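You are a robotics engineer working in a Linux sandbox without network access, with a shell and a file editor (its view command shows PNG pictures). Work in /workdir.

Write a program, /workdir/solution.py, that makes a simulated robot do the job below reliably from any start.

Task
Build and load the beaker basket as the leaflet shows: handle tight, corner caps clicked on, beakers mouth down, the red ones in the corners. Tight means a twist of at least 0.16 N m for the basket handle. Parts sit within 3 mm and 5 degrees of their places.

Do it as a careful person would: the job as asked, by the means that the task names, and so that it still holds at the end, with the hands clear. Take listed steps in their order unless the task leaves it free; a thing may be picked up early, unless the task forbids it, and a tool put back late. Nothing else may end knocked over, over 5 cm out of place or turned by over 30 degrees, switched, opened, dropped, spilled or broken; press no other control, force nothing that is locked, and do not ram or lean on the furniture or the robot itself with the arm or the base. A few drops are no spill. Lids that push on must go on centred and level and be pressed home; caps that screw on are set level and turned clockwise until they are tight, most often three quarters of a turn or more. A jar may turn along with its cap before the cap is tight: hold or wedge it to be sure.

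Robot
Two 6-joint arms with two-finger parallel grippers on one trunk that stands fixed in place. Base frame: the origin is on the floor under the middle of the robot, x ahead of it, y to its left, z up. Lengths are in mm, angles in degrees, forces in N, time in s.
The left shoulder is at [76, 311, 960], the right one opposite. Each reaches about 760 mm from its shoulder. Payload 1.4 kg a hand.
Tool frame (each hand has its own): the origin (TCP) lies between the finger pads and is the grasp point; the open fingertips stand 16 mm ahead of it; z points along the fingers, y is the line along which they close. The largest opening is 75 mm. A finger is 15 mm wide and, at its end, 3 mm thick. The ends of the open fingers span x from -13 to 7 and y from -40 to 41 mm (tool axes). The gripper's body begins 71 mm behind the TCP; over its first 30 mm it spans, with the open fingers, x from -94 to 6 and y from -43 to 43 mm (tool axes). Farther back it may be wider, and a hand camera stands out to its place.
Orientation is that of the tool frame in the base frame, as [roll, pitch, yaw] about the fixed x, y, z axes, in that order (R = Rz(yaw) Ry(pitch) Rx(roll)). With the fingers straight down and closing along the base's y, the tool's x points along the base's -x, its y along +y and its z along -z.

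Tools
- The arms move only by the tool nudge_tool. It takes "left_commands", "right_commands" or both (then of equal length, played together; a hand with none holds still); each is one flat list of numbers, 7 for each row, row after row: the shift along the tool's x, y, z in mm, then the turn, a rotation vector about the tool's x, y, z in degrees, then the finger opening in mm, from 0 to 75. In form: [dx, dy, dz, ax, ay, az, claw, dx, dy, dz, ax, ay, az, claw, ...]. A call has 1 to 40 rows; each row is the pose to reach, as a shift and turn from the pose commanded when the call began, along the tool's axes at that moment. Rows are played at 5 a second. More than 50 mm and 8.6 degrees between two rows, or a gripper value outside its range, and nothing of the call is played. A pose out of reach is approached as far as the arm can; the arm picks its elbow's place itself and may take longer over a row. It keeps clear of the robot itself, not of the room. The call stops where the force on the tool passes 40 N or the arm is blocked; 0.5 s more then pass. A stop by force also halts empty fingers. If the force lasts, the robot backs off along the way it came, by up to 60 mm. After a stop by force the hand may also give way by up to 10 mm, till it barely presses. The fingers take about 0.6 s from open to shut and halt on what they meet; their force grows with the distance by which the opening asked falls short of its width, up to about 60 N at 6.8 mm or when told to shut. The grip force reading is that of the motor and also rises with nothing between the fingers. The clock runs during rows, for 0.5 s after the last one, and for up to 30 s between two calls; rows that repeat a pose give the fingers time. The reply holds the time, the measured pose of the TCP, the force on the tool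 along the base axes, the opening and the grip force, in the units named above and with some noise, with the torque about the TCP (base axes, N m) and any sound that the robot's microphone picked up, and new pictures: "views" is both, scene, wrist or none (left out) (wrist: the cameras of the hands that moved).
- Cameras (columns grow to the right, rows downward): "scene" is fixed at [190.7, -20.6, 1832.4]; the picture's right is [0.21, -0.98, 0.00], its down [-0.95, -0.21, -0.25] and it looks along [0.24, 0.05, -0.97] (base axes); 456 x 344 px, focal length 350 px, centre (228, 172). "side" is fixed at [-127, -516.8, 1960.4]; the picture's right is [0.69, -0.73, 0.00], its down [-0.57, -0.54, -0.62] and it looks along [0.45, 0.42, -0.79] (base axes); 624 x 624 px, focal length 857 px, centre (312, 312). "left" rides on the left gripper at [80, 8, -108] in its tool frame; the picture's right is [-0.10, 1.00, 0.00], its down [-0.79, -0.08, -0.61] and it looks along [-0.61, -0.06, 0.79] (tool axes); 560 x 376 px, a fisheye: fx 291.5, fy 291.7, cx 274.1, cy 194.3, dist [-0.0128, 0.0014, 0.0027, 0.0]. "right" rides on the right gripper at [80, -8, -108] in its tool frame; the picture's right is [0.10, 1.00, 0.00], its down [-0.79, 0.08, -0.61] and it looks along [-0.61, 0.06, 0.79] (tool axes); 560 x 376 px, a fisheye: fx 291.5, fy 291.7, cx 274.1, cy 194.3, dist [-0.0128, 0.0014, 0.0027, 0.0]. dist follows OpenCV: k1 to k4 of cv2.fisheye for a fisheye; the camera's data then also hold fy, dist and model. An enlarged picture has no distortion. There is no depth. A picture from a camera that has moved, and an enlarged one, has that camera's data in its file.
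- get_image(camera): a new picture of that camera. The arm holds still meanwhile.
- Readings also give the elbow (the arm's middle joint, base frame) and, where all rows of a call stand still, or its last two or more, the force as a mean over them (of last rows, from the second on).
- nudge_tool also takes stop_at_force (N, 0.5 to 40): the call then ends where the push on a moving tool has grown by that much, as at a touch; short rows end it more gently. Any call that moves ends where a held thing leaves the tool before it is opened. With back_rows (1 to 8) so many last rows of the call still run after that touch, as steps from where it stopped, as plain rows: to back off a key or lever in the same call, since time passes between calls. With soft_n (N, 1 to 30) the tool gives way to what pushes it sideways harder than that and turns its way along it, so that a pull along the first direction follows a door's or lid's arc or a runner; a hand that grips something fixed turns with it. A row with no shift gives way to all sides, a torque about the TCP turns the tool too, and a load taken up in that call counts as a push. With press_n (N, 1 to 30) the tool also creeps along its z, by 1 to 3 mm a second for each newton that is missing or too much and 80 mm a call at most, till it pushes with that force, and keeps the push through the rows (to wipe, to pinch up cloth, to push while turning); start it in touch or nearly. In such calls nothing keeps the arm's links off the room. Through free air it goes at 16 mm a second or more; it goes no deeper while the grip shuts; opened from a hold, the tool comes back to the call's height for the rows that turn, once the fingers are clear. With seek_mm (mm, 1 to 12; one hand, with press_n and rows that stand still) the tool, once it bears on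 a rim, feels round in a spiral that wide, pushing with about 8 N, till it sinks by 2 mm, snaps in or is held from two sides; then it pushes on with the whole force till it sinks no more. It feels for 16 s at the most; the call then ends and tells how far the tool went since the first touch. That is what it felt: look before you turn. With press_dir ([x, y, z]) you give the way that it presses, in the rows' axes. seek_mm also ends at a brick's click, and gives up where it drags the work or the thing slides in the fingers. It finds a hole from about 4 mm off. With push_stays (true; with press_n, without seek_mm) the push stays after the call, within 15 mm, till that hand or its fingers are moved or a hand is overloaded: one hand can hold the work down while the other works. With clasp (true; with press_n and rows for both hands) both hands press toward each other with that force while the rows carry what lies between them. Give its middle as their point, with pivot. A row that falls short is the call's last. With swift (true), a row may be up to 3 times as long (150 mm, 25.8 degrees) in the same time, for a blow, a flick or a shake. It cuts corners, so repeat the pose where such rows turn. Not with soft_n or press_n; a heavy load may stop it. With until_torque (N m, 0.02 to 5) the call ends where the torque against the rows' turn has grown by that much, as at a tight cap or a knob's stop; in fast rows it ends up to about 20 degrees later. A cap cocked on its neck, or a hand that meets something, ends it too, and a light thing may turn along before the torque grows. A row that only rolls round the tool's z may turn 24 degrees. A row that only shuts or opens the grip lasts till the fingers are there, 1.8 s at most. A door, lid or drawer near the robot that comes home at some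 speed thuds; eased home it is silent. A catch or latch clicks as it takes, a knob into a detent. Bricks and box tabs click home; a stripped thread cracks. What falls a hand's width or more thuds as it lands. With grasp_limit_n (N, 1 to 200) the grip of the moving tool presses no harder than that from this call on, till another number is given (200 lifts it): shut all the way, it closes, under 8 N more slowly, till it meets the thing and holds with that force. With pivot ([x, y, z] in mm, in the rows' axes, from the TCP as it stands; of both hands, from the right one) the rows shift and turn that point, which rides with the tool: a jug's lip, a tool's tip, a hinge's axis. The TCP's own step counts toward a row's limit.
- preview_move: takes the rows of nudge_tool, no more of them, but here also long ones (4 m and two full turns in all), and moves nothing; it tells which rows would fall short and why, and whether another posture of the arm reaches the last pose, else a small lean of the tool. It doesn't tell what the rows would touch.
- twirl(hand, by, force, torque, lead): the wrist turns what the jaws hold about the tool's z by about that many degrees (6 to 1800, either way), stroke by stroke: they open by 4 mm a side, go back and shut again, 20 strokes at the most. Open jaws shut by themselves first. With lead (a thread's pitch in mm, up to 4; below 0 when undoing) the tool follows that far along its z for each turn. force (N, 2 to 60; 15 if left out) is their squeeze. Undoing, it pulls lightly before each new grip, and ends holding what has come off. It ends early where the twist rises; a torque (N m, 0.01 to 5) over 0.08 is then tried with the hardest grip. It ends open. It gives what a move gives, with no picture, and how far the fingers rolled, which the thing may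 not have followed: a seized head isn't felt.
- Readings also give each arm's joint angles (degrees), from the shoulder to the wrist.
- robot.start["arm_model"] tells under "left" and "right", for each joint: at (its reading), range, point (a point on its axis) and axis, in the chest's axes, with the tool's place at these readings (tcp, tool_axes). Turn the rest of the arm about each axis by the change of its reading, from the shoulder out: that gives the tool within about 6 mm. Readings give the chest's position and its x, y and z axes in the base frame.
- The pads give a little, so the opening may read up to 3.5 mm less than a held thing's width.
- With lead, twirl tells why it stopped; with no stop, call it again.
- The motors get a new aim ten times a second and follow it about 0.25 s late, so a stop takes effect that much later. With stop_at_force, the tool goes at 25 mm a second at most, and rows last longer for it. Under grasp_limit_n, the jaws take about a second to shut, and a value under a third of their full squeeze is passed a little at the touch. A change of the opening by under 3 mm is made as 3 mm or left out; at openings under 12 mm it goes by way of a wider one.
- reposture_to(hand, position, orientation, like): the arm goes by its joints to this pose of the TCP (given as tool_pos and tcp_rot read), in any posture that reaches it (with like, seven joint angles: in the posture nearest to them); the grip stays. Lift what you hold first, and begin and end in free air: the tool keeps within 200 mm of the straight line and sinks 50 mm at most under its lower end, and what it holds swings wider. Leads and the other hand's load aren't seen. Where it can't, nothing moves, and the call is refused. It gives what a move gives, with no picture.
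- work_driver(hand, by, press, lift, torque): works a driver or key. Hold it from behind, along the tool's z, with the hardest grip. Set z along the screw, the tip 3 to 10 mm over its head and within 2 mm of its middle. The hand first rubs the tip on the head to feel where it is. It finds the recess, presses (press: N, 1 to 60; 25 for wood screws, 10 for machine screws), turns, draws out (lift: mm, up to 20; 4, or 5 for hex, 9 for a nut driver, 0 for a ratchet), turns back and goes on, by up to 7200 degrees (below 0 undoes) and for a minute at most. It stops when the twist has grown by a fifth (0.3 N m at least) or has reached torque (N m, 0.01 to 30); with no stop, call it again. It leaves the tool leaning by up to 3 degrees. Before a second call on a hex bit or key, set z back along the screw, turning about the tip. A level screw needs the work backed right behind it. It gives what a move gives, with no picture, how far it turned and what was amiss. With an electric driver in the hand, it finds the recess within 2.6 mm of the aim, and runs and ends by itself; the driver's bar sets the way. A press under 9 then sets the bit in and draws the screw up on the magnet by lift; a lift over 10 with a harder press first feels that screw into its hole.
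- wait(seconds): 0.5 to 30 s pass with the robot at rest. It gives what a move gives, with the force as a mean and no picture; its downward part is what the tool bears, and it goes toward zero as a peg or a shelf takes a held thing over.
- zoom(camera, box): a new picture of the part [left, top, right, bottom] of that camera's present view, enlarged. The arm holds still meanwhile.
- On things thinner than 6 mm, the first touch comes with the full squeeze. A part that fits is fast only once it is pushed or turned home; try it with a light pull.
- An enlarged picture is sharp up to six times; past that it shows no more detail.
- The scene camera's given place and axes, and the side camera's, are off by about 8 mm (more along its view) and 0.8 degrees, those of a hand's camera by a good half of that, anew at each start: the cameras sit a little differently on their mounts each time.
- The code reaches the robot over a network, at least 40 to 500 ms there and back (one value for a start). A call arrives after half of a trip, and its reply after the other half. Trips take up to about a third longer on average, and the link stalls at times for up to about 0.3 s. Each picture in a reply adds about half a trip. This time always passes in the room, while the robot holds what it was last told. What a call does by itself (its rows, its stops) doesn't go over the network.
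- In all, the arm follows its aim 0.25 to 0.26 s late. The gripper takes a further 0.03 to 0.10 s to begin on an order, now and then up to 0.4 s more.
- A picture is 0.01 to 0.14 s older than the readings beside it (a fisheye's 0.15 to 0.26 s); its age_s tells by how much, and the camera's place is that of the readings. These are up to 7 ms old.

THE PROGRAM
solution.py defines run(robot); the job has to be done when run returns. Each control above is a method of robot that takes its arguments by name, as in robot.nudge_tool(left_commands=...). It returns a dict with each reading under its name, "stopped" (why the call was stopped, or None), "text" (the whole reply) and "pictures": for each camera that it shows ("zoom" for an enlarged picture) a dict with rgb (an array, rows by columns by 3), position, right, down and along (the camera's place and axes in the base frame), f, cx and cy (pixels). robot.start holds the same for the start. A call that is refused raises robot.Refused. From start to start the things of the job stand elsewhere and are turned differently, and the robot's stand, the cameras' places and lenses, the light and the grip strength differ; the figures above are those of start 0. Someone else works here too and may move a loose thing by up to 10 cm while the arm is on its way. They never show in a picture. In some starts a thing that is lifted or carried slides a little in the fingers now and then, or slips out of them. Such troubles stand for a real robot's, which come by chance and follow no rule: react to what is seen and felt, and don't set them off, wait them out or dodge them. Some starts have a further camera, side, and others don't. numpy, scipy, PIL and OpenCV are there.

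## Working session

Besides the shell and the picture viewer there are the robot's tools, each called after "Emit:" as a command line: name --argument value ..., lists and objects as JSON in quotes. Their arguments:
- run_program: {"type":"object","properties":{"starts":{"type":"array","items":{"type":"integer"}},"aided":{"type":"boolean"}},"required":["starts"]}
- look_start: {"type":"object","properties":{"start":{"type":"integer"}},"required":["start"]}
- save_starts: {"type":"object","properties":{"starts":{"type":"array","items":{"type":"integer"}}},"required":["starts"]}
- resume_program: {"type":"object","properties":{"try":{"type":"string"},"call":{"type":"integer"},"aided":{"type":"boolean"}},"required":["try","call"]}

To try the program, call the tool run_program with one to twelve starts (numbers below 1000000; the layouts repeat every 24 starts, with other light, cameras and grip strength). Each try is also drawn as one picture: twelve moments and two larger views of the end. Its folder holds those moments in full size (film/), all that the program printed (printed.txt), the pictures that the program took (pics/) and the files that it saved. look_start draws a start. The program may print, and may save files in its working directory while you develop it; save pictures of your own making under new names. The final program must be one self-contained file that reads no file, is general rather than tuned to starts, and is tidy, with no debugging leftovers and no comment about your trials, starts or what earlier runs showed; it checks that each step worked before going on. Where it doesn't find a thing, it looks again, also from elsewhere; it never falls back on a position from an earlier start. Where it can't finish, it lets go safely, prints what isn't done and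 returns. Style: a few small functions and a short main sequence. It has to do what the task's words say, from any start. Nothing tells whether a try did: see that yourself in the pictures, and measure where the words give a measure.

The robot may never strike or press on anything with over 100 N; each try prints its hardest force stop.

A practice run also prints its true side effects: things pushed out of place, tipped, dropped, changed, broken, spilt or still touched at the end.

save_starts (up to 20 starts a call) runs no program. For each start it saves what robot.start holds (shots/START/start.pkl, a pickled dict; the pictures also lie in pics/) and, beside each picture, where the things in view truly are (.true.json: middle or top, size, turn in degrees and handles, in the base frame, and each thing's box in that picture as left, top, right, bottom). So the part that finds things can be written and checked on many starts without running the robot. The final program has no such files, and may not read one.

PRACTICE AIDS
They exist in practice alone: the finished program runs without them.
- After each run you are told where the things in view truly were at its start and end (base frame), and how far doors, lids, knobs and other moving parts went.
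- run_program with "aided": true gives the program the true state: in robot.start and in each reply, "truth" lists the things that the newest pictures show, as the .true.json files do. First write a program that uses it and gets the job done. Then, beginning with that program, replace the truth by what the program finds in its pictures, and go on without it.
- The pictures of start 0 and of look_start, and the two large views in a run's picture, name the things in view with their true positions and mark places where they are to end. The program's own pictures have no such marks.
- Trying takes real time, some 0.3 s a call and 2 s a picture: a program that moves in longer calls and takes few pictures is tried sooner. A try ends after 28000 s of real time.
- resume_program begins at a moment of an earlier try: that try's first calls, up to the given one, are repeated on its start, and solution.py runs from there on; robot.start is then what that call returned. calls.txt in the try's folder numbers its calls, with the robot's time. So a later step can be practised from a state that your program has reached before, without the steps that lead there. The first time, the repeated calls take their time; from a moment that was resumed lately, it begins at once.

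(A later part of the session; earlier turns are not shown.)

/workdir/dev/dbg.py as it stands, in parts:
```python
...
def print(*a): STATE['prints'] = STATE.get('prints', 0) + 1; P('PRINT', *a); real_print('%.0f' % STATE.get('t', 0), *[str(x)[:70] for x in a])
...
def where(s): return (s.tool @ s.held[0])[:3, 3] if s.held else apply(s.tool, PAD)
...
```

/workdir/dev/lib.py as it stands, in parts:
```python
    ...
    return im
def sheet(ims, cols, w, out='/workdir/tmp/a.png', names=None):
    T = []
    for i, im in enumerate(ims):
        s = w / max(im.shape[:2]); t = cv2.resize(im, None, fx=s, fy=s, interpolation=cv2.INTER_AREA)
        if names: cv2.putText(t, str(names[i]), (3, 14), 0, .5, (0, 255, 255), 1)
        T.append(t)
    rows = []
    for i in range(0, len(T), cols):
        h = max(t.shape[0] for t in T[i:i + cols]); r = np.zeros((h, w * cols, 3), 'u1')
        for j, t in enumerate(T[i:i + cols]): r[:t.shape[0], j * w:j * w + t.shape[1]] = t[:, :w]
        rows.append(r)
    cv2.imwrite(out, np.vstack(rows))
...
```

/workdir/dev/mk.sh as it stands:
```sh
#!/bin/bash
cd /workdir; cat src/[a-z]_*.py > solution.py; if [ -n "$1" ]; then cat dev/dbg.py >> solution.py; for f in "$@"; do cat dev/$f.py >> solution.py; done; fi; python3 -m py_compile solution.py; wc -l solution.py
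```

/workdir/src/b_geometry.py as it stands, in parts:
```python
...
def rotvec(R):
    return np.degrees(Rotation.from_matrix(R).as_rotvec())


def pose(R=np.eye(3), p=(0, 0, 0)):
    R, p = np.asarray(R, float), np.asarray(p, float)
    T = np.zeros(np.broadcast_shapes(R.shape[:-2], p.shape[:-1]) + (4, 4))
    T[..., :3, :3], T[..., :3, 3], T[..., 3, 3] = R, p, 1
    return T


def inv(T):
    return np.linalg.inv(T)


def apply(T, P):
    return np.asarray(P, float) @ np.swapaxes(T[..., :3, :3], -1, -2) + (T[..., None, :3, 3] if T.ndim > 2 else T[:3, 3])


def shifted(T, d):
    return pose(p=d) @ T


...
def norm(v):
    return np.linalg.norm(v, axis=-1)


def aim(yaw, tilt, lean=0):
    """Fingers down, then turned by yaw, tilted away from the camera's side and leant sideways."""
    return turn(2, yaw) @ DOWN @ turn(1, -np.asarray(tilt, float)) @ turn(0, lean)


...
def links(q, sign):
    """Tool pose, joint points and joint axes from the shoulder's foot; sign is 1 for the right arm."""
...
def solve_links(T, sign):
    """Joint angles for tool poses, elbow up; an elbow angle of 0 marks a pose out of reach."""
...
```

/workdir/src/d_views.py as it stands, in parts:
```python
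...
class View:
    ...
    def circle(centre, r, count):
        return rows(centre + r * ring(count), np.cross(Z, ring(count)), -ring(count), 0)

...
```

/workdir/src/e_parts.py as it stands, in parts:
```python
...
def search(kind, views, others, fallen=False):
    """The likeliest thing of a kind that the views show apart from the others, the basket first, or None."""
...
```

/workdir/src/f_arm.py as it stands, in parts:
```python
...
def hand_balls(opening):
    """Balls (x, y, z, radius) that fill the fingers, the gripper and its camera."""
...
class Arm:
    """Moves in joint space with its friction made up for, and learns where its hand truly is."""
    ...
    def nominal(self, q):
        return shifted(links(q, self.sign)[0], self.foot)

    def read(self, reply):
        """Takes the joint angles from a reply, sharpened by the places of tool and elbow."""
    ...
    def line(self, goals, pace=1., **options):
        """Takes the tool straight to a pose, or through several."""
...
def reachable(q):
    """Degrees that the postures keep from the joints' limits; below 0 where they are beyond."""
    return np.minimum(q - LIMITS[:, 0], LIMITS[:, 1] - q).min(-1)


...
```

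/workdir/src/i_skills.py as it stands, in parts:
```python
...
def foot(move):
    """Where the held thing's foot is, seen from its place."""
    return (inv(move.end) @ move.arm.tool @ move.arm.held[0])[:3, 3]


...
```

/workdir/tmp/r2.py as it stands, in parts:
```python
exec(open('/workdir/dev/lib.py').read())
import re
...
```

```bash
cd /workdir && cut -c1-900 runs/024_start0/out.txt | tail -n +18
```

```text
chest position: [-0.1, -0.1, 960.1]
chest axes: [[1.0, 0.0, 0.0], [0.0, 1.0, 0.0], [0.0, 0.0, 1.0]]
   0.9 {'stopped': None, 'every row is in reach': '', 'truth': [{'name': 'divider', 'centre': [560.0, -112.0, 772.0], 'size': [180.0, 4.0, 52.0], 'yaw': 0.0, 'tilt': 0, 'foot_top_z': [746.0, 798.0]}, {'name': 'divider', 'centre': [565.0, -136.0, 772.0], 'size': [180.0, 4.0, 52.0], 'yaw': 0.0, 'tilt': 0, 'foot_top_z': [746.0, 798.0]}, {'name': 'divider', 'centre': [560.0, -184.0, 772.0], 'size': [180.0, 4.0, 52.0], 'yaw': 0.0, 'tilt': 0, 'foot_top_z': [746.0, 798.0]}, {'name': 'divider', 'centre': [560.0, -220.0, 772.0], 'size': [180.0, 4.0, 52.0], 'yaw': 0.0, 'tilt': 0, 'foot_top_z': [746.0, 798.0]}, {'name': 'juice beaker', 'centre': [352.0, 212.0, 778.0], 'size': [49.0, 49.0, 72.0], 'yaw': 92.0, 'tilt': 180, 'foot_top_z': [742.0, 814.0]}, {'name': 'juice beaker', 'centre': [381.0, 286.0, 778.0], 'size': [49.0, 49.0, 72.0], 'yaw': 64.0, 'tilt': 180, 'foot_top_z': [742.0, 814.0]}, {'name
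   0.9 every row is in reach
   0.9 {'stopped': None, 'right hand would fall short': "row 2 (row 2: the arm would meet the robot's body; short by 19.0 mm and 18.0 degrees; no clear posture reaches the last pose from here)", 'truth': [{'name': 'divider', 'centre': [560.0, -112.0, 772.0], 'size': [180.0, 4.0, 52.0], 'yaw': 0.0, 'tilt': 0, 'foot_top_z': [746.0, 798.0]}, {'name': 'divider', 'centre': [565.0, -136.0, 772.0], 'size': [180.0, 4.0, 52.0], 'yaw': 0.0, 'tilt': 0, 'foot_top_z': [746.0, 798.0]}, {'name': 'divider', 'centre': [560.0, -184.0, 772.0], 'size': [180.0, 4.0, 52.0], 'yaw': 0.0, 'tilt': 0, 'foot_top_z': [746.0, 798.0]}, {'name': 'divider', 'centre': [560.0, -220.0, 772.0], 'size': [180.0, 4.0, 52.0], 'yaw': 0.0, 'tilt': 0, 'foot_top_z': [746.0, 798.0]}, {'name': 'juice beaker', 'centre': [352.0, 212.0, 778.0], 'size': [49.0, 49.0, 72.0], 'yaw': 92.0, 'tilt': 180, 'foot_top_z': [742.0, 814.0]}, {'name':
   0.9 right hand would fall short: row 2 (row 2: the arm would meet the robot's body; short by 19.0 mm and 18.0 degrees; no clear posture reaches the last pose from here)
   0.9 {'stopped': None, 'right hand would fall short': "row 2, 3, 4, 6 (row 2: the arm would meet the robot's body; short by 19.0 mm and 18.0 degrees; another posture of the arm reaches the last pose)", 'truth': [{'name': 'divider', 'centre': [560.0, -112.0, 772.0], 'size': [180.0, 4.0, 52.0], 'yaw': 0.0, 'tilt': 0, 'foot_top_z': [746.0, 798.0]}, {'name': 'divider', 'centre': [565.0, -136.0, 772.0], 'size': [180.0, 4.0, 52.0], 'yaw': 0.0, 'tilt': 0, 'foot_top_z': [746.0, 798.0]}, {'name': 'divider', 'centre': [560.0, -184.0, 772.0], 'size': [180.0, 4.0, 52.0], 'yaw': 0.0, 'tilt': 0, 'foot_top_z': [746.0, 798.0]}, {'name': 'divider', 'centre': [560.0, -220.0, 772.0], 'size': [180.0, 4.0, 52.0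], 'yaw': 0.0, 'tilt': 0, 'foot_top_z': [746.0, 798.0]}, {'name': 'juice beaker', 'centre': [352.0, 212.0, 778.0], 'size': [49.0, 49.0, 72.0], 'yaw': 92.0, 'tilt': 180, 'foot_top_z': [742.0, 814.0]},
   0.9 right hand would fall short: row 2, 3, 4, 6 (row 2: the arm would meet the robot's body; short by 19.0 mm and 18.0 degrees; another posture of the arm reaches the last pose)
   0.9 {'stopped': None, 'right hand would fall short': "row 1 (row 1: the arm would meet the robot's body; short by 15.0 mm and 2.0 degrees; no clear posture reaches the last pose from here; it does with the tool turned by [-9.0, 11.0, -5.0] degrees about the base axes)", 'truth': [{'name': 'divider', 'centre': [560.0, -112.0, 772.0], 'size': [180.0, 4.0, 52.0], 'yaw': 0.0, 'tilt': 0, 'foot_top_z': [746.0, 798.0]}, {'name': 'divider', 'centre': [565.0, -136.0, 772.0], 'size': [180.0, 4.0, 52.0], 'yaw': 0.0, 'tilt': 0, 'foot_top_z': [746.0, 798.0]}, {'name': 'divider', 'centre': [560.0, -184.0, 772.0], 'size': [180.0, 4.0, 52.0], 'yaw': 0.0, 'tilt': 0, 'foot_top_z': [746.0, 798.0]}, {'name': 'divider', 'centre': [560.0, -220.0, 772.0], 'size': [180.0, 4.0, 52.0], 'yaw': 0.0, 'tilt': 0, 'foot_top_z': [746.0, 798.0]}, {'name': 'juice beaker', 'centre': [352.0, 212.0, 778.0], 'size': [49.0,
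   0.9 right hand would fall short: row 1 (row 1: the arm would meet the robot's body; short by 15.0 mm and 2.0 degrees; no clear posture reaches the last pose from here; it does with the tool turned by [-9.0, 11.0, -5.0] degrees about the base axes)
   0.9 {'stopped': None, 'right hand would fall short': "row 4, 5 (row 4: the arm would meet the robot's body; short by 11.0 mm and 1.0 degrees; no clear posture reaches the last pose from here; it does with the tool turned by [0.0, 15.0, 0.0] degrees about the base axes)", 'truth': [{'name': 'divider', 'centre': [560.0, -112.0, 772.0], 'size': [180.0, 4.0, 52.0], 'yaw': 0.0, 'tilt': 0, 'foot_top_z': [746.0, 798.0]}, {'name': 'divider', 'centre': [565.0, -136.0, 772.0], 'size': [180.0, 4.0, 52.0], 'yaw': 0.0, 'tilt': 0, 'foot_top_z': [746.0, 798.0]}, {'name': 'divider', 'centre': [560.0, -184.0, 772.0], 'size': [180.0, 4.0, 52.0], 'yaw': 0.0, 'tilt': 0, 'foot_top_z': [746.0, 798.0]}, {'name': 'divider', 'centre': [560.0, -220.0, 772.0], 'size': [180.0, 4.0, 52.0], 'yaw': 0.0, 'tilt': 0, 'foot_top_z': [746.0, 798.0]}, {'name': 'juice beaker', 'centre': [352.0, 212.0, 778.0], 'size': [49.0
   0.9 right hand would fall short: row 4, 5 (row 4: the arm would meet the robot's body; short by 11.0 mm and 1.0 degrees; no clear posture reaches the last pose from here; it does with the tool turned by [0.0, 15.0, 0.0] degrees about the base axes)
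   0.9 cpu 0.35857354 MB 92 wall 1.677311658859253
```

```bash
cd /workdir && cat > dev/x6.py <<'EOF'
def main(robot):
    rng = np.random.default_rng(1); res = []
    for side in ('right', 'left'):
        arm = Arm(robot, side)
        N = 40000
        p = np.c_[rng.uniform(240, 420, N), rng.uniform(-420, 150, N) * arm.sign, rng.uniform(750, 960, N)]
        T = pose(aim(rng.uniform(-130, 130, N), rng.uniform(-50, 70, N), rng.normal(0, 5, N)), p)
        q = solve_links(shifted(T, -arm.foot), arm.sign)
        q = q[(reachable(q) > 1) & (q[:, 0] > -35) & (q[:, 0] < 80)]
        near = apply(arm.nominal(q), hand_balls(50)[:, :3])[..., 0].min(1)
        q = np.vstack([q[near < 230][:700], q[(near > 230) & (near < 280)][:200]])
        for one in q:
            mid = np.array([one[0], 25, 85, 50, 90, one[5]])
            qs = np.array([[one[0] / 2, 20, 85, 60, 90, one[5] / 2], mid, (mid + one) / 2 + (0, -8, 0, 8, 0, 0), one])
            D = inv(arm.nominal(arm.sent)) @ arm.nominal(qs)
            steps = np.c_[D[:, :3, 3], rotvec(D[:, :3, :3]), np.full(len(D), 51)]
            try: text = robot.preview_move(**{side + '_commands': steps.ravel().tolist()})['text']
            except robot.Refused as e: text = 'REFUSED ' + str(e)
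            res.append((side, one, arm.nominal(one), text, arm.foot))
    pickle.dump(res, open('prev.pkl', 'wb'))
EOF
dev/mk.sh x6
```

```text
1769 solution.py
```

Emit:
run_program --starts '[0]' --aided true

```text
start 0: the program ran to its end; ended at 127 s after 1802 calls; force stops 0; side effects: none; picture: runs/025_start0/film.png
truly, at the start (base frame, mm): divider middle [560.0, -112.0, 772.0], turned 0.0 degrees; divider middle [565.0, -136.0, 772.0], turned 0.0 degrees; divider middle [560.0, -184.0, 772.0], turned 0.0 degrees; divider middle [560.0, -220.0, 772.0], turned 0.0 degrees; juice beaker middle [352.0, 212.0, 778.0], turned 92.0 degrees; juice beaker middle [381.0, 286.0, 778.0], turned 64.0 degrees; juice beaker middle [442.0, 205.0, 778.0], turned 89.0 degrees; juice beaker middle [475.0, 317.0, 778.0], turned 94.0 degrees; juice beaker middle [554.0, 222.0, 778.0], turned 85.0 degrees; juice beaker middle [551.0, 296.0, 778.0], turned 74.0 degrees; juice beaker middle [630.0, 217.0, 778.0], turned 91.0 degrees; juice beaker middle [660.0, 318.0, 778.0], turned 67.0 degrees; basket handle middle [421.0, -138.0, 757.0], turned -106.0 degrees; corner cap middle [344.0, -27.0, 751.0], turned -106.0 degrees; corner cap middle [325.0, -73.0, 751.0], turned 58.0 degrees; corner cap middle [355.0, 28.0, 751.0], turned 86.0 degrees
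truly, at the end (base frame, mm): divider middle [560.0, -112.0, 772.0], turned 0.0 degrees; divider middle [565.0, -136.0, 772.0], turned 0.0 degrees; divider middle [560.0, -184.0, 772.0], turned 0.0 degrees; divider middle [560.0, -220.0, 772.0], turned 0.0 degrees; juice beaker middle [352.0, 212.0, 778.0], turned 92.0 degrees; juice beaker middle [381.0, 286.0, 778.0], turned 64.0 degrees; juice beaker middle [442.0, 205.0, 778.0], turned 89.0 degrees; juice beaker middle [475.0, 317.0, 778.0], turned 94.0 degrees; juice beaker middle [554.0, 222.0, 778.0], turned 85.0 degrees; juice beaker middle [551.0, 296.0, 778.0], turned 74.0 degrees; juice beaker middle [630.0, 217.0, 778.0], turned 91.0 degrees; juice beaker middle [660.0, 318.0, 778.0], turned 67.0 degrees; basket handle middle [421.0, -138.0, 757.0], turned -106.0 degrees; corner cap middle [344.0, -27.0, 751.0], turned -106.0 degrees; corner cap middle [325.0, -73.0, 751.0], turned 58.0 degrees; corner cap middle [355.0, 28.0, 751.0], turned 86.0 degrees
```

```bash
cd /workdir && tail -2 runs/025_start0/out.txt | cut -c1-300; python3 - <<'EOF'
import pickle, re, collections
R=pickle.load(open('runs/025_start0/prev.pkl','rb'))
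print(len(R)); print(collections.Counter(re.sub(r'-?[\d.]+(?= mm| deg|,|\])','#',r[3])[:170] for r in R).most_common(20))
EOF
```

```text
  64.2 cpu 3.38357346 MB 244 wall 226.9045970439911
1800
[('every row is in reach', 1666), ("left hand would fall short: row 4 (row 4: the arm would meet the robot's body; short by # mm and # degrees; no clear posture reaches the last pose from here; it does with", 57), ("right hand would fall short: row 4 (row 4: the arm would meet the robot's body; short by # mm and # degrees; no clear posture reaches the last pose from here; it does wit", 45), ("left hand would fall short: row 4 (row 4: the arm would meet the robot's body; short by # mm and # degrees; another posture of the arm reaches the last pose)", 13), ("right hand would fall short: row 4 (row 4: the arm would meet the robot's body; short by # mm and # degrees; another posture of the arm reaches the last pose)", 11), ("right hand would fall short: row 4 (row 4: the arm would meet the robot's body; short by # mm and # degrees; no clear posture reaches the last pose from here)", 4), ("left hand would fall short: row 4 (row 4: the arm would meet the robot's body; short by # mm and # degrees; no clear posture reaches the last pose from here)", 3), ("left hand would fall short: row #, 4 (row 3: the arm would meet the robot's body; short by # mm and # degrees; no clear posture reaches the last pose from here)", 1)]
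```

```bash
cd /workdir && cat > tmp/k2.py <<'EOF'
exec(open('dev/lib.py').read())
import re
R=pickle.load(open('runs/025_start0/prev.pkl','rb'))
bad=np.array(['short' in r[3] for r in R]); sign=np.array([1 if r[0]=='right' else -1 for r in R])
Q=np.array([r[1] for r in R]); T=np.array([r[2] for r in R]); foot=np.array([r[4] for r in R]); print(foot[0], foot[-1])
pts=np.array([links(q,s)[1]+f for q,s,f in zip(Q,sign,foot)])
B=hand_balls(51); P=apply(T,B[:,:3])
import matplotlib; matplotlib.use('Agg'); import matplotlib.pyplot as plt
fig,ax=plt.subplots(2,4,figsize=(18,9))
for k,(name,p) in enumerate((('p3',pts[:,3]),('p4',pts[:,4]),('body',apply(T,np.array([[-44,0,-130.]]))[:,0]),('cam',apply(T,np.array([[86,0,-118.]]))[:,0]))):
    ax[0,k].scatter(p[:,0],p[:,2],c=np.where(bad,'r','g'),s=np.where(bad,9,3)); ax[0,k].set_title(name); ax[0,k].grid()
    ax[1,k].scatter(p[:,0],p[:,1],c=np.where(bad,'r','g'),s=np.where(bad,9,3)); ax[1,k].grid()
plt.tight_layout(); plt.savefig('tmp/a.png',dpi=70)
EOF
python3 tmp/k2.py
```

```text
[  60.  -300.   960.1] [ 60.  300.  960.1]Traceback (most recent call last):
  File "/workdir/tmp/k2.py", line 8, in <module>
    import matplotlib; matplotlib.use('Agg'); import matplotlib.pyplot as plt
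    ^^^^^^^^^^^^^^^^^
ModuleNotFoundError: No module named 'matplotlib'
```

View /workdir/tmp/a.png

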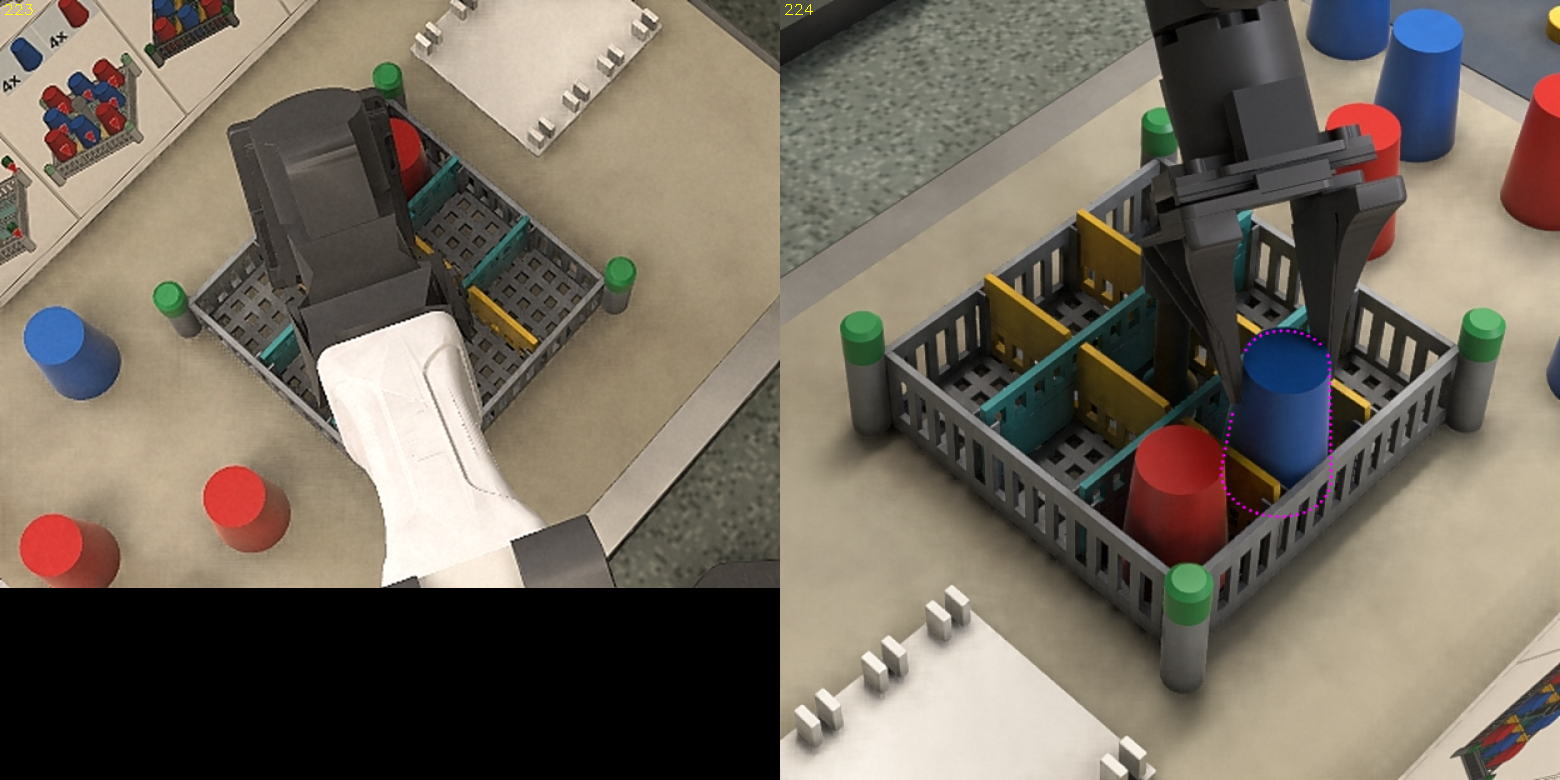

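```bash
cd /workdir && python3 - <<'EOF'
s=open('tmp/k2.py').read(); s=s[:s.index('import matplotlib')]
s+='''
im=np.full((900,1600,3),255,'u1')
for k,(name,p) in enumerate((('p3',pts[:,3]),('p4',pts[:,4]),('body',apply(T,np.array([[-44,0,-130.]]))[:,0]),('cam',apply(T,np.array([[86,0,-118.]]))[:,0]))):
    for x in range(0,401,50): cv2.line(im,(400*k+x,0),(400*k+x,900),(200,200,200)); cv2.putText(im,str(x),(400*k+x,12),0,.35,(0,0,0))
    for z in range(800,1200,50): cv2.line(im,(400*k,1200-z),(400*k+400,1200-z),(200,200,200)); cv2.putText(im,str(z),(400*k,1200-z),0,.35,(0,0,0))
    for y in range(-400,401,100): cv2.putText(im,str(y),(400*k,680+y//2),0,.35,(0,0,0))
    for b in (0,1):
      for a in p[bad==b]:
        c=(0,0,255) if b else (0,160,0)
        if a[0]<400: cv2.circle(im,(400*k+int(a[0]),int(1200-a[2])),1+b,c,-1); cv2.circle(im,(400*k+int(a[0]),int(680+a[1]/2)),1+b,c,-1)
cv2.imwrite('tmp/a.png',im)
'''
open('tmp/k2.py','w').write(s)
EOF
python3 tmp/k2.py
```

```text
[  60.  -300.   960.1] [ 60.  300.  960.1]
```

View /workdir/tmp/a.png

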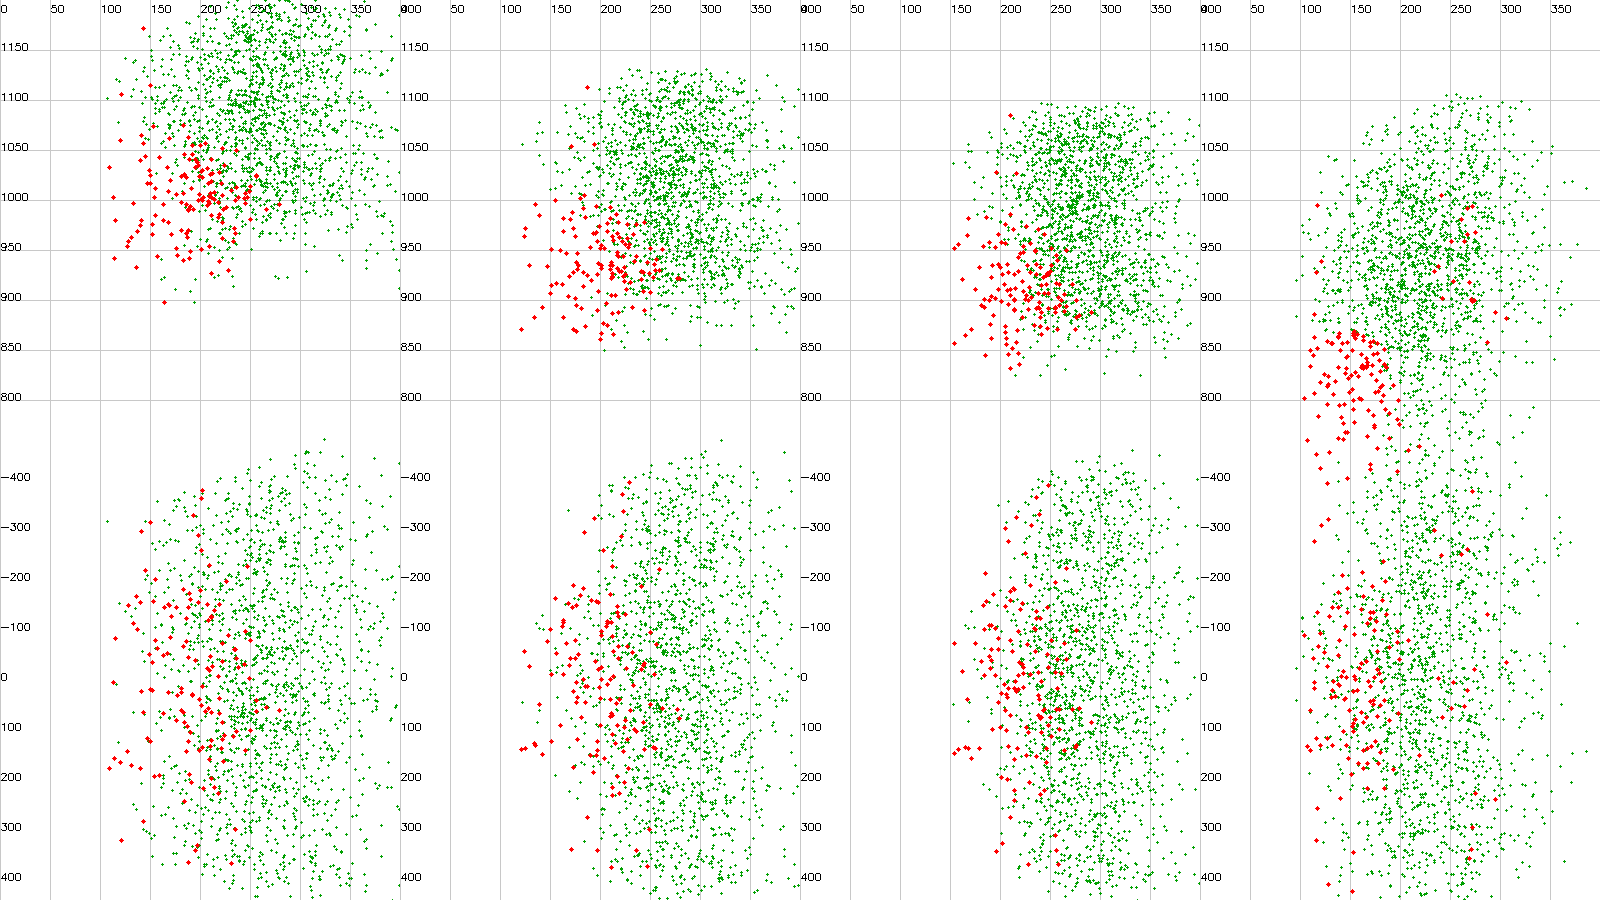

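```bash
cd /workdir && cat > tmp/k3.py <<'EOF'
s=open('tmp/k2.py').read(); exec(s[:s.index('im=np.full')])
cam=apply(T,np.array([[86,0,-118.]]))[:,0]
low=(cam[:,2]<875)&(cam[:,0]<205)&(np.abs(cam[:,1])<260)
print('bad not by low cam')
for i in np.flatnonzero(bad&~low): print(R[i][0],Q[i].round(),'cam',cam[i].round(),'p3',pts[i,3].round(),'p4',pts[i,4].round(), re.search(r'short by ([\d.]+)',R[i][3]).group(1))
im=np.full((600,1200,3),255,'u1')
for i in np.flatnonzero((cam[:,2]<860)&(cam[:,0]<260)):
    cv2.circle(im,(int(600+cam[i,1]*1.3),int((cam[i,0]-60)*2.6)),3,(0,0,255) if bad[i] else (0,160,0),-1)
for x in range(100,261,20): cv2.line(im,(0,int((x-60)*2.6)),(1200,int((x-60)*2.6)),(200,200,200)); cv2.putText(im,str(x),(0,int((x-60)*2.6)),0,.4,(0,0,0))
for y in range(-400,401,50): cv2.line(im,(int(600+y*1.3),0),(int(600+y*1.3),600),(200,200,200)); cv2.putText(im,str(y),(int(600+y*1.3),20),0,.4,(0,0,0))
cv2.imwrite('tmp/a.png',im)
EOF
python3 tmp/k3.py
```

```text
[  60.  -300.   960.1] [ 60.  300.  960.1]
bad not by low cam
right [ 70.  61.  81.  63. 117. -47.] cam [274. -20. 899.] p3 [211. 121. 927.] p4 [200.  90. 861.] 99.0
right [ 46.  14. 146.  38. 131. -69.] cam [ 267. -262.  991.] p3 [ 214. -138. 1007.] p4 [ 199. -154.  937.] 18.0
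right [-24.  -6. 160.   8.  72. -36.] cam [ 128. -392.  859.] p3 [ 201. -362. 1028.] p4 [ 222. -372.  958.] 17.0
right [-13.   4. 167. -15.  74.  -8.] cam [ 129. -320.  823.] p3 [ 194. -330.  991.] p4 [ 223. -337.  923.] 59.0
right [ 48.  22. 134.  57. 125. -43.] cam [ 242. -250. 1004.] p3 [ 245.  -98. 1006.] p4 [ 218. -127.  944.] 6.0
right [  3. -41. 167.  18. 106.  15.] cam [ 114. -278.  886.] p3 [ 141. -296. 1064.] p4 [ 184. -294. 1004.] 37.0
right [ 54.  -6. 149.  32. 109. -75.] cam [ 261. -251.  980.] p3 [ 169. -149. 1062.] p4 [ 172. -144.  988.] 5.0
right [ 67.  57.  82.  18. 146.  67.] cam [219. 151. 754.] p3 [233. 113. 958.] p4 [244. 139. 890.] 87.0
right [-29.  -2. 159.  -1.  66. -34.] cam [ 148. -402.  843.] p3 [ 202. -380. 1023.] p4 [ 229. -395.  955.] 31.0
right [  16.   24.  165.  -10.  120. -106.] cam [ 273. -378.  898.] p3 [ 201. -260.  951.] p4 [ 203. -259.  877.] 23.0
right [ 72.  65.  67.  79. 115. -29.] cam [238.  -3. 933.] p3 [209. 159. 953.] p4 [198. 123. 890.] 71.0
right [ 57.  31. 120.  25.  80. -56.] cam [ 288. -131.  858.] p3 [ 239.  -25. 1002.] p4 [242. -21. 928.] 37.0
right [ 44.  29. 157.  11. 133. -68.] cam [ 234. -299.  929.] p3 [ 189. -174.  941.] p4 [ 174. -189.  870.] 57.0
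right [ 65.  53.  83.  57.  91. -56.] cam [306. -35. 881.] p3 [251. 101. 981.] p4 [243.  86. 909.] 55.0
right [-10. -42. 155.  29.  87.  -0.] cam [ 122. -308.  938.] p3 [ 151. -316. 1114.] p4 [ 195. -324. 1055.] 32.0
left [-19. -51. 160.  27.  84.  -3.] cam [117. 322. 927.] p3 [ 122.  321. 1106.] p4 [ 171.  338. 1053.] 35.0
left [ 25.   8. 158.  18. 108. -90.] cam [269. 357. 918.] p3 [218. 228. 997.] p4 [213. 230. 924.] 32.0
left [ 70.  53.  79.  73. 113. -44.] cam [267.  21. 965.] p3 [ 212. -127. 1002.] p4 [202. -98. 935.] 37.0
left [ 71.  40. 102.  51. 118. -54.] cam [265.  54. 959.] p3 [ 184.  -68. 1007.] p4 [178. -52. 935.] 45.0
left [-27.   5. 165. -11.  69. -44.] cam [128. 408. 816.] p3 [188. 364. 991.] p4 [212. 376. 922.] 59.0
left [ 67.  57.  90.  62. 111. -30.] cam [242.  75. 902.] p3 [228. -89. 930.] p4 [214. -56. 865.] 61.0
left [ 71.  66.  68.  75. 118. -33.] cam [253.   6. 918.] p3 [ 220. -151.  939.] p4 [ 208. -117.  874.] 84.0
left [-17. -10. 162.  27.  65. 109.] cam [276. 227. 967.] p3 [ 196.  340. 1033.] p4 [197. 341. 959.] 30.0
left [-13. -12. 162.  -2.  85. -12.] cam [154. 345. 864.] p3 [ 197.  331. 1038.] p4 [236. 340. 975.] 8.0
left [ 29.   8. 157.  16. 100. -87.] cam [272. 338. 901.] p3 [ 214.  215. 1000.] p4 [212. 216. 926.] 35.0
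left [ 11. -45. 143.  44.  99.  17.] cam [117. 258. 994.] p3 [ 144.  283. 1172.] p4 [ 188.  274. 1113.] 5.0
left [ 41.  -5. 155.  26. 122. -85.] cam [272. 296. 993.] p3 [ 189.  188. 1041.] p4 [193. 185. 967.] 9.0
left [ 48.  24. 143.  22. 102. -78.] cam [296. 239. 888.] p3 [222. 120. 977.] p4 [215. 127. 904.] 50.0
left [ 71.  47. 100.  62. 125. -46.] cam [252.  57. 958.] p3 [186. -77. 967.] p4 [175. -44. 902.] 64.0
left [-21.   6. 155.   5.  76. -47.] cam [153. 424. 849.] p3 [ 232.  367. 1009.] p4 [248. 373. 937.] 22.0
left [ 67.  50.  96.  41. 153. 100.] cam [208. -79. 750.] p3 [222. -74. 961.] p4 [219. -66. 888.] 84.0
```

View /workdir/tmp/a.png

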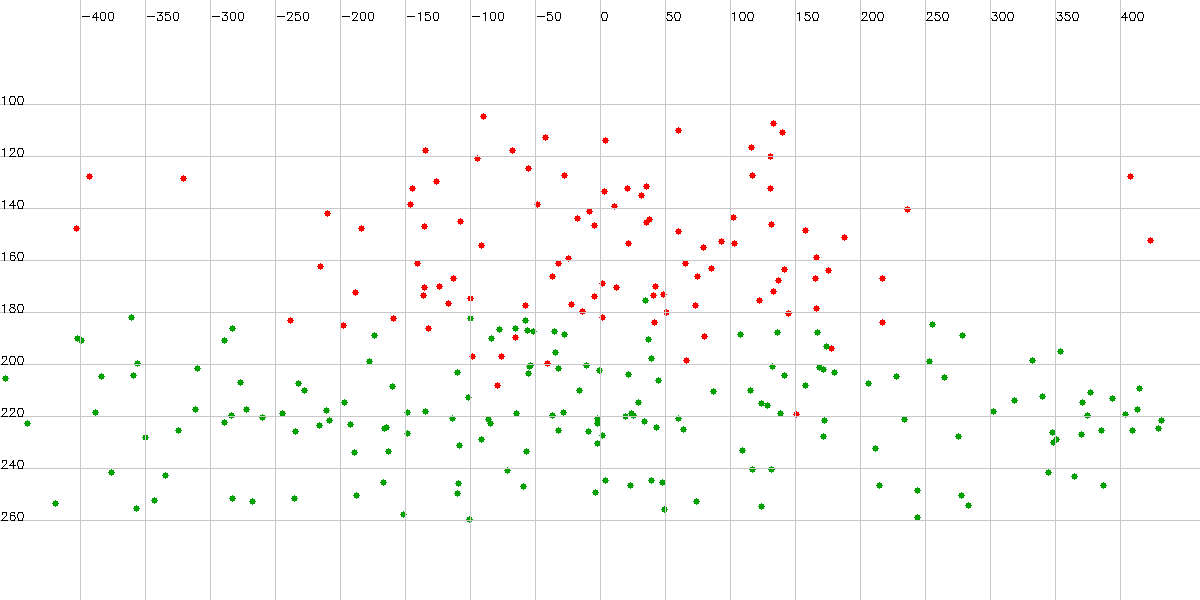

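```bash
cd /workdir && cat > tmp/k4.py <<'EOF'
s=open('tmp/k2.py').read(); exec(s[:s.index('im=np.full')])
from scipy.optimize import minimize
extra=[(1,[72, 34.6, 119.6, 34.7, 126.9, -77.5]),(1,[-5.7, -1.3, 157.5, -4.9, 86.5, -4.7]),(-1,[52.7,22.3,126,10.6,103.6,42.1])]
def boxd(P,a,b): 
    u,v=P[...,0]-a,P[...,2]-b
    return np.hypot(np.maximum(u,0),np.maximum(v,0))+np.minimum(np.maximum(u,v),0)
def model(x,T,pts,foot):
    a,b=x[:2]; S=x[2:2+4*K].reshape(K,4); P=apply(T,S[:,:3]); rad=S[:,3]
    P=np.concatenate([P,pts[:,3:5]],1); rad=np.r_[rad,x[-4:-2]]
    d=boxd(P,a,b)-rad
    u=norm(P[...,:2]-foot[:,None,:2])-x[-2]; v=P[...,2]-x[-1]
    d2=np.hypot(np.maximum(u,0),np.maximum(v,0))+np.minimum(np.maximum(u,v),0)-rad
    return np.minimum(d,d2)
K=3
def loss(x):
    d=model(x,T,pts,foot).min(1); return np.logaddexp(0,np.where(bad,d,-d)/3).sum()+1e-4*((x-x0)**2).sum()
best=[]
rng=np.random.default_rng(0)
for t in range(8):
    x0=np.r_[150,850, 86,0,-118,35, -44,0,-100,70, -60,0,-170,60, 50,50, 50,980]+rng.normal(0,12,18)*(t>0)
    r=minimize(loss,x0,method='BFGS',options=dict(maxiter=150)); d=model(r.x,T,pts,foot); m=d.min(1)
    print('%.1f'%r.fun,((m<0)!=bad).sum(),r.x.round(),np.bincount(d.argmin(1)[bad]), 'worst bad', np.sort(m[bad])[-3:].round(), 'worst good', np.sort(m[~bad])[:3].round())
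EOF
python3 tmp/k4.py
```

```text
[  60.  -300.   960.1] [ 60.  300.  960.1]
69.5 28 [ 149.  842.   76.    1. -129.   39.  -62.    2.  -88.   80.  -57.   -2. -168.   54.   49.   50.   31. 1008.] [114  20] worst bad [ 9. 15. 28.] worst good [-10.  -7.  -7.]
69.6 28 [ 149.  842.   76.    1. -129.   39.  -62.    2.  -88.   80.  -60.   -3. -180.   49.   48.   55.   31. 1008.] [114  20] worst bad [ 9. 15. 28.] worst good [-10.  -7.  -7.]
69.3 28 [ 148.  841.   77.    0. -128.   40.  -67.    2.  -87.   80.  -38.   10. -150.   62.   52.   36.   29. 1007.] [114  19   1] worst bad [ 8. 15. 28.] worst good [-10.  -7.  -6.]
69.2 26 [ 150.  846.   75.    1. -130.   37.  -62.    1.  -93.   77.  -73.   21.  -69.   57.   50.   24.   33. 1010.] [114  15   5] worst bad [ 9. 15. 28.] worst good [-10.  -7.  -7.]
69.6 29 [ 148.  842.   76.    0. -129.   40.  -62.    2.  -87.   81.  -55.   -3. -187.   50.   56.   59.   30. 1009.] [114  20] worst bad [ 8. 15. 28.] worst good [-10.  -7.  -7.]
69.6 28 [ 149.  842.   76.    1. -129.   39.  -62.    2.  -88.   80.  -52.   10. -171.   44.   53.   35.   30. 1008.] [114  20] worst bad [ 9. 15. 28.] worst good [-10.  -7.  -7.]
69.3 29 [ 147.  840.   77.    0. -128.   41.  -67.    2.  -87.   80.  -41.   11. -152.   63.   51.   33.   29. 1007.] [114  19   1] worst bad [ 8. 15. 28.] worst good [-10.  -7.  -6.]
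69.6 29 [ 148.  842.   76.    1. -129.   40.  -62.    2.  -87.   81.  -50.    3. -187.   50.   53.   55.   30. 1008.] [114  20] worst bad [ 8. 15. 28.] worst good [-10.  -7.  -7.]
```

```bash
cd /workdir && grep -vE "learn|stops so far" runs/023_start33/out.txt | awk '$1>740 && $1<910' | cut -c1-200 | awk '{$1=$1};1' | head -90
```

```text
742.5 push [ -0. -0. -12.] [ 96.3 -100.2 51.45] -> [ 96.47 -99.83 51.12] F
745.9 push [ -0. -0. -17.] [ 96.47 -99.83 51.12] -> [ 96.27 -99.79 51.03] F
749.7 push [ -0. -0. -22.] [ 96.27 -99.79 51.03] -> [ 96.77 -100.67 51.26] F
752.2 STOP right stopped in row 10 (right hand): the arm was blocked (hand on something outside); the commanded pose is now the measured one [-0.8, -0.9, 6.6] [-0.05, 0.01, -0.01] 18.6
755.8 STOP right stopped in row 11 (right hand): the arm was blocked (hand on something outside); the commanded pose is now the measured one [-2.0, -2.6, 6.4] [-0.07, 0.04, 0.01] 18.6
758.4 line [ 95.36 -100.63 57.2 ] err [-1.11 -0.92 -9.79 -0.22 0.46 -0.05]
773.4 align 9 calls [0.39 0.7 6.81] -> [ 0.82 0.87 3.33 -0.07 0.01 0.02]
773.4 refit green [162, 163, 164] 0.77 65 at [ 95.15 -100.97 70.25] moved [ 0.12 -0.02 0.23 0.01 -0.01 0. ]
773.4 refit green [162, 163, 164] 0.62 66 at [ 95.72 -100.3 69.31] moved [ 0.65 0.61 -0.78 -2.63 2.99 0.04]
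775.7 line [ 95.66 -99.75 53.49] err [-0.09 0.18 -0.51 0.23 -0.31 0.12]
780.6 push [-0. -0. -3.] [ 95.66 -99.75 53.49] -> [ 96.4 -100.67 51.28] F
780.6 refit green [165, 166, 167] 0.81 65 at [ 96.14 -100.69 60.65] moved [-0.21 -0. -0.13 0.02 -0.02 -0. ]
780.6 refit green [165, 166, 167] 0.83 65 at [ 95.94 -100.84 60.86] moved [-0.42 -0.15 0.06 1.13 -1.49 0.01]
784.3 push [ -0. -0. -12.] [ 96.19 -100.67 51.15] -> [ 95.78 -99.69 50.89] F
787.6 push [ -0. -0. -17.] [ 95.78 -99.69 50.89] -> [ 95.53 -99.46 50.78] F
791.5 push [ -0. -0. -22.] [ 95.53 -99.46 50.78] -> [ 95.53 -99.34 50.97] F
794.1 STOP right stopped in row 10 (right hand): the arm was blocked (hand on something outside); the commanded pose is now the measured one [-2.7, -2.2, 6.4] [-0.01, 0.02, -0.01] 18.6
797.6 STOP right stopped in row 11 (right hand): the arm was blocked (hand on something outside); the commanded pose is now the measured one [-0.9, -1.6, 7.3] [-0.03, 0.02, 0.01] 18.6
800.3 line [ 94.76 -101.02 57.52] err [-1.37 -0.69 -9.47 -0.16 0.42 -0.02]
808.5 align 5 calls [1.05 1.46 6.48] -> [ 0.6 -0. 1.93 -0.66 0.24 -0.21]
808.5 refit green [168, 169, 170] 0.73 65 at [ 95.4 -99.36 71.93] moved [ 0.24 0.11 0.07 0.01 -0.01 -0. ]
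808.5 refit green [168, 169, 170] 0.62 67 at [ 95.75 -98.92 71.43] moved [ 0.58 0.55 -0.46 -0.99 0.92 0.03]
810.9 line [ 96.52 -99.9 56.83] err [ 0.69 -0.34 2.83 0.21 -0.38 0.09]
815.7 push [-0. -0. -3.] [ 96.52 -99.9 56.83] -> [ 95.66 -100.69 51.54] F
815.7 BASKET [-4.42 0.22 -0.36] share 0.78 0.78 1
815.7 refit green [171, 172, 173] 0.82 65 at [ 95.35 -100.77 61.02] moved [-0.13 -0.05 -0.08 0.01 -0.02 -0. ]
815.7 refit green [171, 172, 173] 0.83 64 at [ 95.15 -100.93 61.23] moved [-0.34 -0.22 0.12 0.93 -1.54 0.02]
819.5 push [ -0. -0. -12.] [ 95.35 -100.76 51.52] -> [ 95.29 -100.48 51.34] F
822.8 push [ -0. -0. -17.] [ 95.29 -100.48 51.34] -> [ 95.36 -100.53 51.25] F
826.6 push [ -0. -0. -22.] [ 95.36 -100.53 51.25] -> [ 95.53 -100.67 51.13] F
829.2 STOP right stopped in row 10 (right hand): the arm was blocked (hand on something outside); the commanded pose is now the measured one [-1.5, -1.4, 6.6] [0.01, 0.01, 0.02] 18.6
832.7 STOP right stopped in row 11 (right hand): the arm was blocked (hand on something outside); the commanded pose is now the measured one [-0.4, -1.9, 7.7] [0.0, -0.01, 0.0] 18.6
835.4 line [ 94.6 -101.29 57.91] err [-0.97 -0.9 -9.08 -0.11 0.61 -0.03]
843.6 align 5 calls [-0.16 1.09 6.09] -> [-0.78 -0.04 1.53 -0.52 0.24 -0.13]
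843.6 refit green [174, 175, 176] 0.74 65 at [ 95.56 -99.95 72.07] moved [ 0.28 0.17 0.08 0.01 -0.01 -0. ]
843.6 refit green [174, 175, 176] 0.68 67 at [ 95.76 -99.78 71.85] moved [ 0.49 0.34 -0.14 -0.16 -0.13 -0.02]
847.6 align 2 calls [-1.15 -0.34 1.43] -> [-0.28 -0.36 1.96 -0.44 0.11 -0.01]
847.6 refit green [177, 178, 179] 0.77 65 at [ 94.96 -100.07 71.56] moved [ 0.05 0.01 -0.02 0.01 -0.01 -0. ]
847.6 refit green [177, 178, 179] 0.61 66 at [ 95.3 -99.64 71.04] moved [ 0.38 0.44 -0.55 -1.12 1.04 0.05]
850.0 line [ 95.89 -101.29 55.15] err [ 1.44 -1.09 1.16 -0.11 -0.29 -0.01]
854.8 push [-0. -0. -3.] [ 95.89 -101.29 55.15] -> [ 95.68 -101.11 51.49] F
854.8 refit green [180, 181, 182] 0.81 65 at [ 95.36 -101.31 60.98] moved [-0.3 -0.22 -0.01 0.01 -0.02 -0. ]
854.8 refit green [180, 181, 182] 0.81 67 at [ 95.06 -101.53 61.21] moved [-0.61 -0.44 0.2 0.76 -1.24 0.03]
858.6 push [ -0. -0. -12.] [ 95.38 -101.33 51.48] -> [ 95.68 -101.1 51.27] F
861.8 push [ -0. -0. -17.] [ 95.68 -101.1 51.27] -> [ 95.5 -100.97 51.11] F
865.7 push [ -0. -0. -22.] [ 95.5 -100.97 51.11] -> [ 95.43 -100.64 51.21] F
868.2 STOP right stopped in row 10 (right hand): the arm was blocked (hand on something outside); the commanded pose is now the measured one [-1.0, -1.2, 8.3] [-0.01, 0.01, -0.02] 18.6
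871.8 STOP right stopped in row 11 (right hand): the arm was blocked (hand on something outside); the commanded pose is now the measured one [-1.2, -1.6, 6.7] [-0.01, 0.04, -0.04] 18.6
874.5 line [ 94.72 -101.47 57.85] err [-0.72 -0.91 -9.15 -0.12 0.53 -0.04]
879.4 align 3 calls [-0.41 1.33 6.16] -> [-0.72 -0.02 1.24 -0.43 -0.01 -0.19]
879.4 refit green [183, 184, 185] 0.73 64 at [ 95.17 -99.82 72.67] moved [ 0.1 0.06 0.13 0.01 -0.01 0. ]
879.4 refit green [183, 184, 185] 0.62 65 at [ 95.48 -99.53 72.22] moved [ 0.4 0.35 -0.33 -0.92 0.89 0.01]
882.0 line [ 95.39 -99.41 57.59] err [ 1.05 0.72 3.6 0.16 -0.39 0.14]
886.8 push [-0. -0. -3.] [ 95.39 -99.41 57.59] -> [ 94.76 -100.54 51.76] F
886.8 BASKET [-5. 0.09 -0.61] share 0.78 0.78 1
886.8 refit green [186, 187, 188] 0.79 67 at [ 94.34 -100.92 61.31] moved [-0.42 -0.39 0.04 0.01 -0.01 0. ]
886.8 refit green [186, 187, 188] 0.82 66 at [ 94.04 -101.19 61.54] moved [-0.73 -0.66 0.25 0.59 -1.05 0.03]
890.6 push [ -0. -0. -12.] [ 94.33 -100.93 51.81] -> [ 94.51 -101.09 51.63] F
893.8 push [ -0. -0. -17.] [ 94.51 -101.09 51.63] -> [ 94.19 -100.09 51.67] F
897.6 push [ -0. -0. -22.] [ 94.19 -100.09 51.67] -> [ 94.64 -100.8 51.37] F
900.2 STOP right stopped in row 10 (right hand): the arm was blocked (hand on something outside); the commanded pose is now the measured one [-1.3, -1.0, 7.5] [-0.04, 0.08, 0.04] 18.6
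903.8 STOP right stopped in row 11 (right hand): the arm was blocked (hand on something outside); the commanded pose is now the measured one [-1.6, -1.2, 7.1] [0.01, 0.05, -0.01] 18.6
906.5 line [ 93.23 -102.14 58.55] err [-1.52 -1.17 -8.44 -0.18 0.38 -0.06]
906.5 PRINT Trying again: the cap does not click on
908.7 line [ 90.65 -103.02 99.47] err [-2.71 -0.93 -8.82 -0.31 0.83 -0.01]
```

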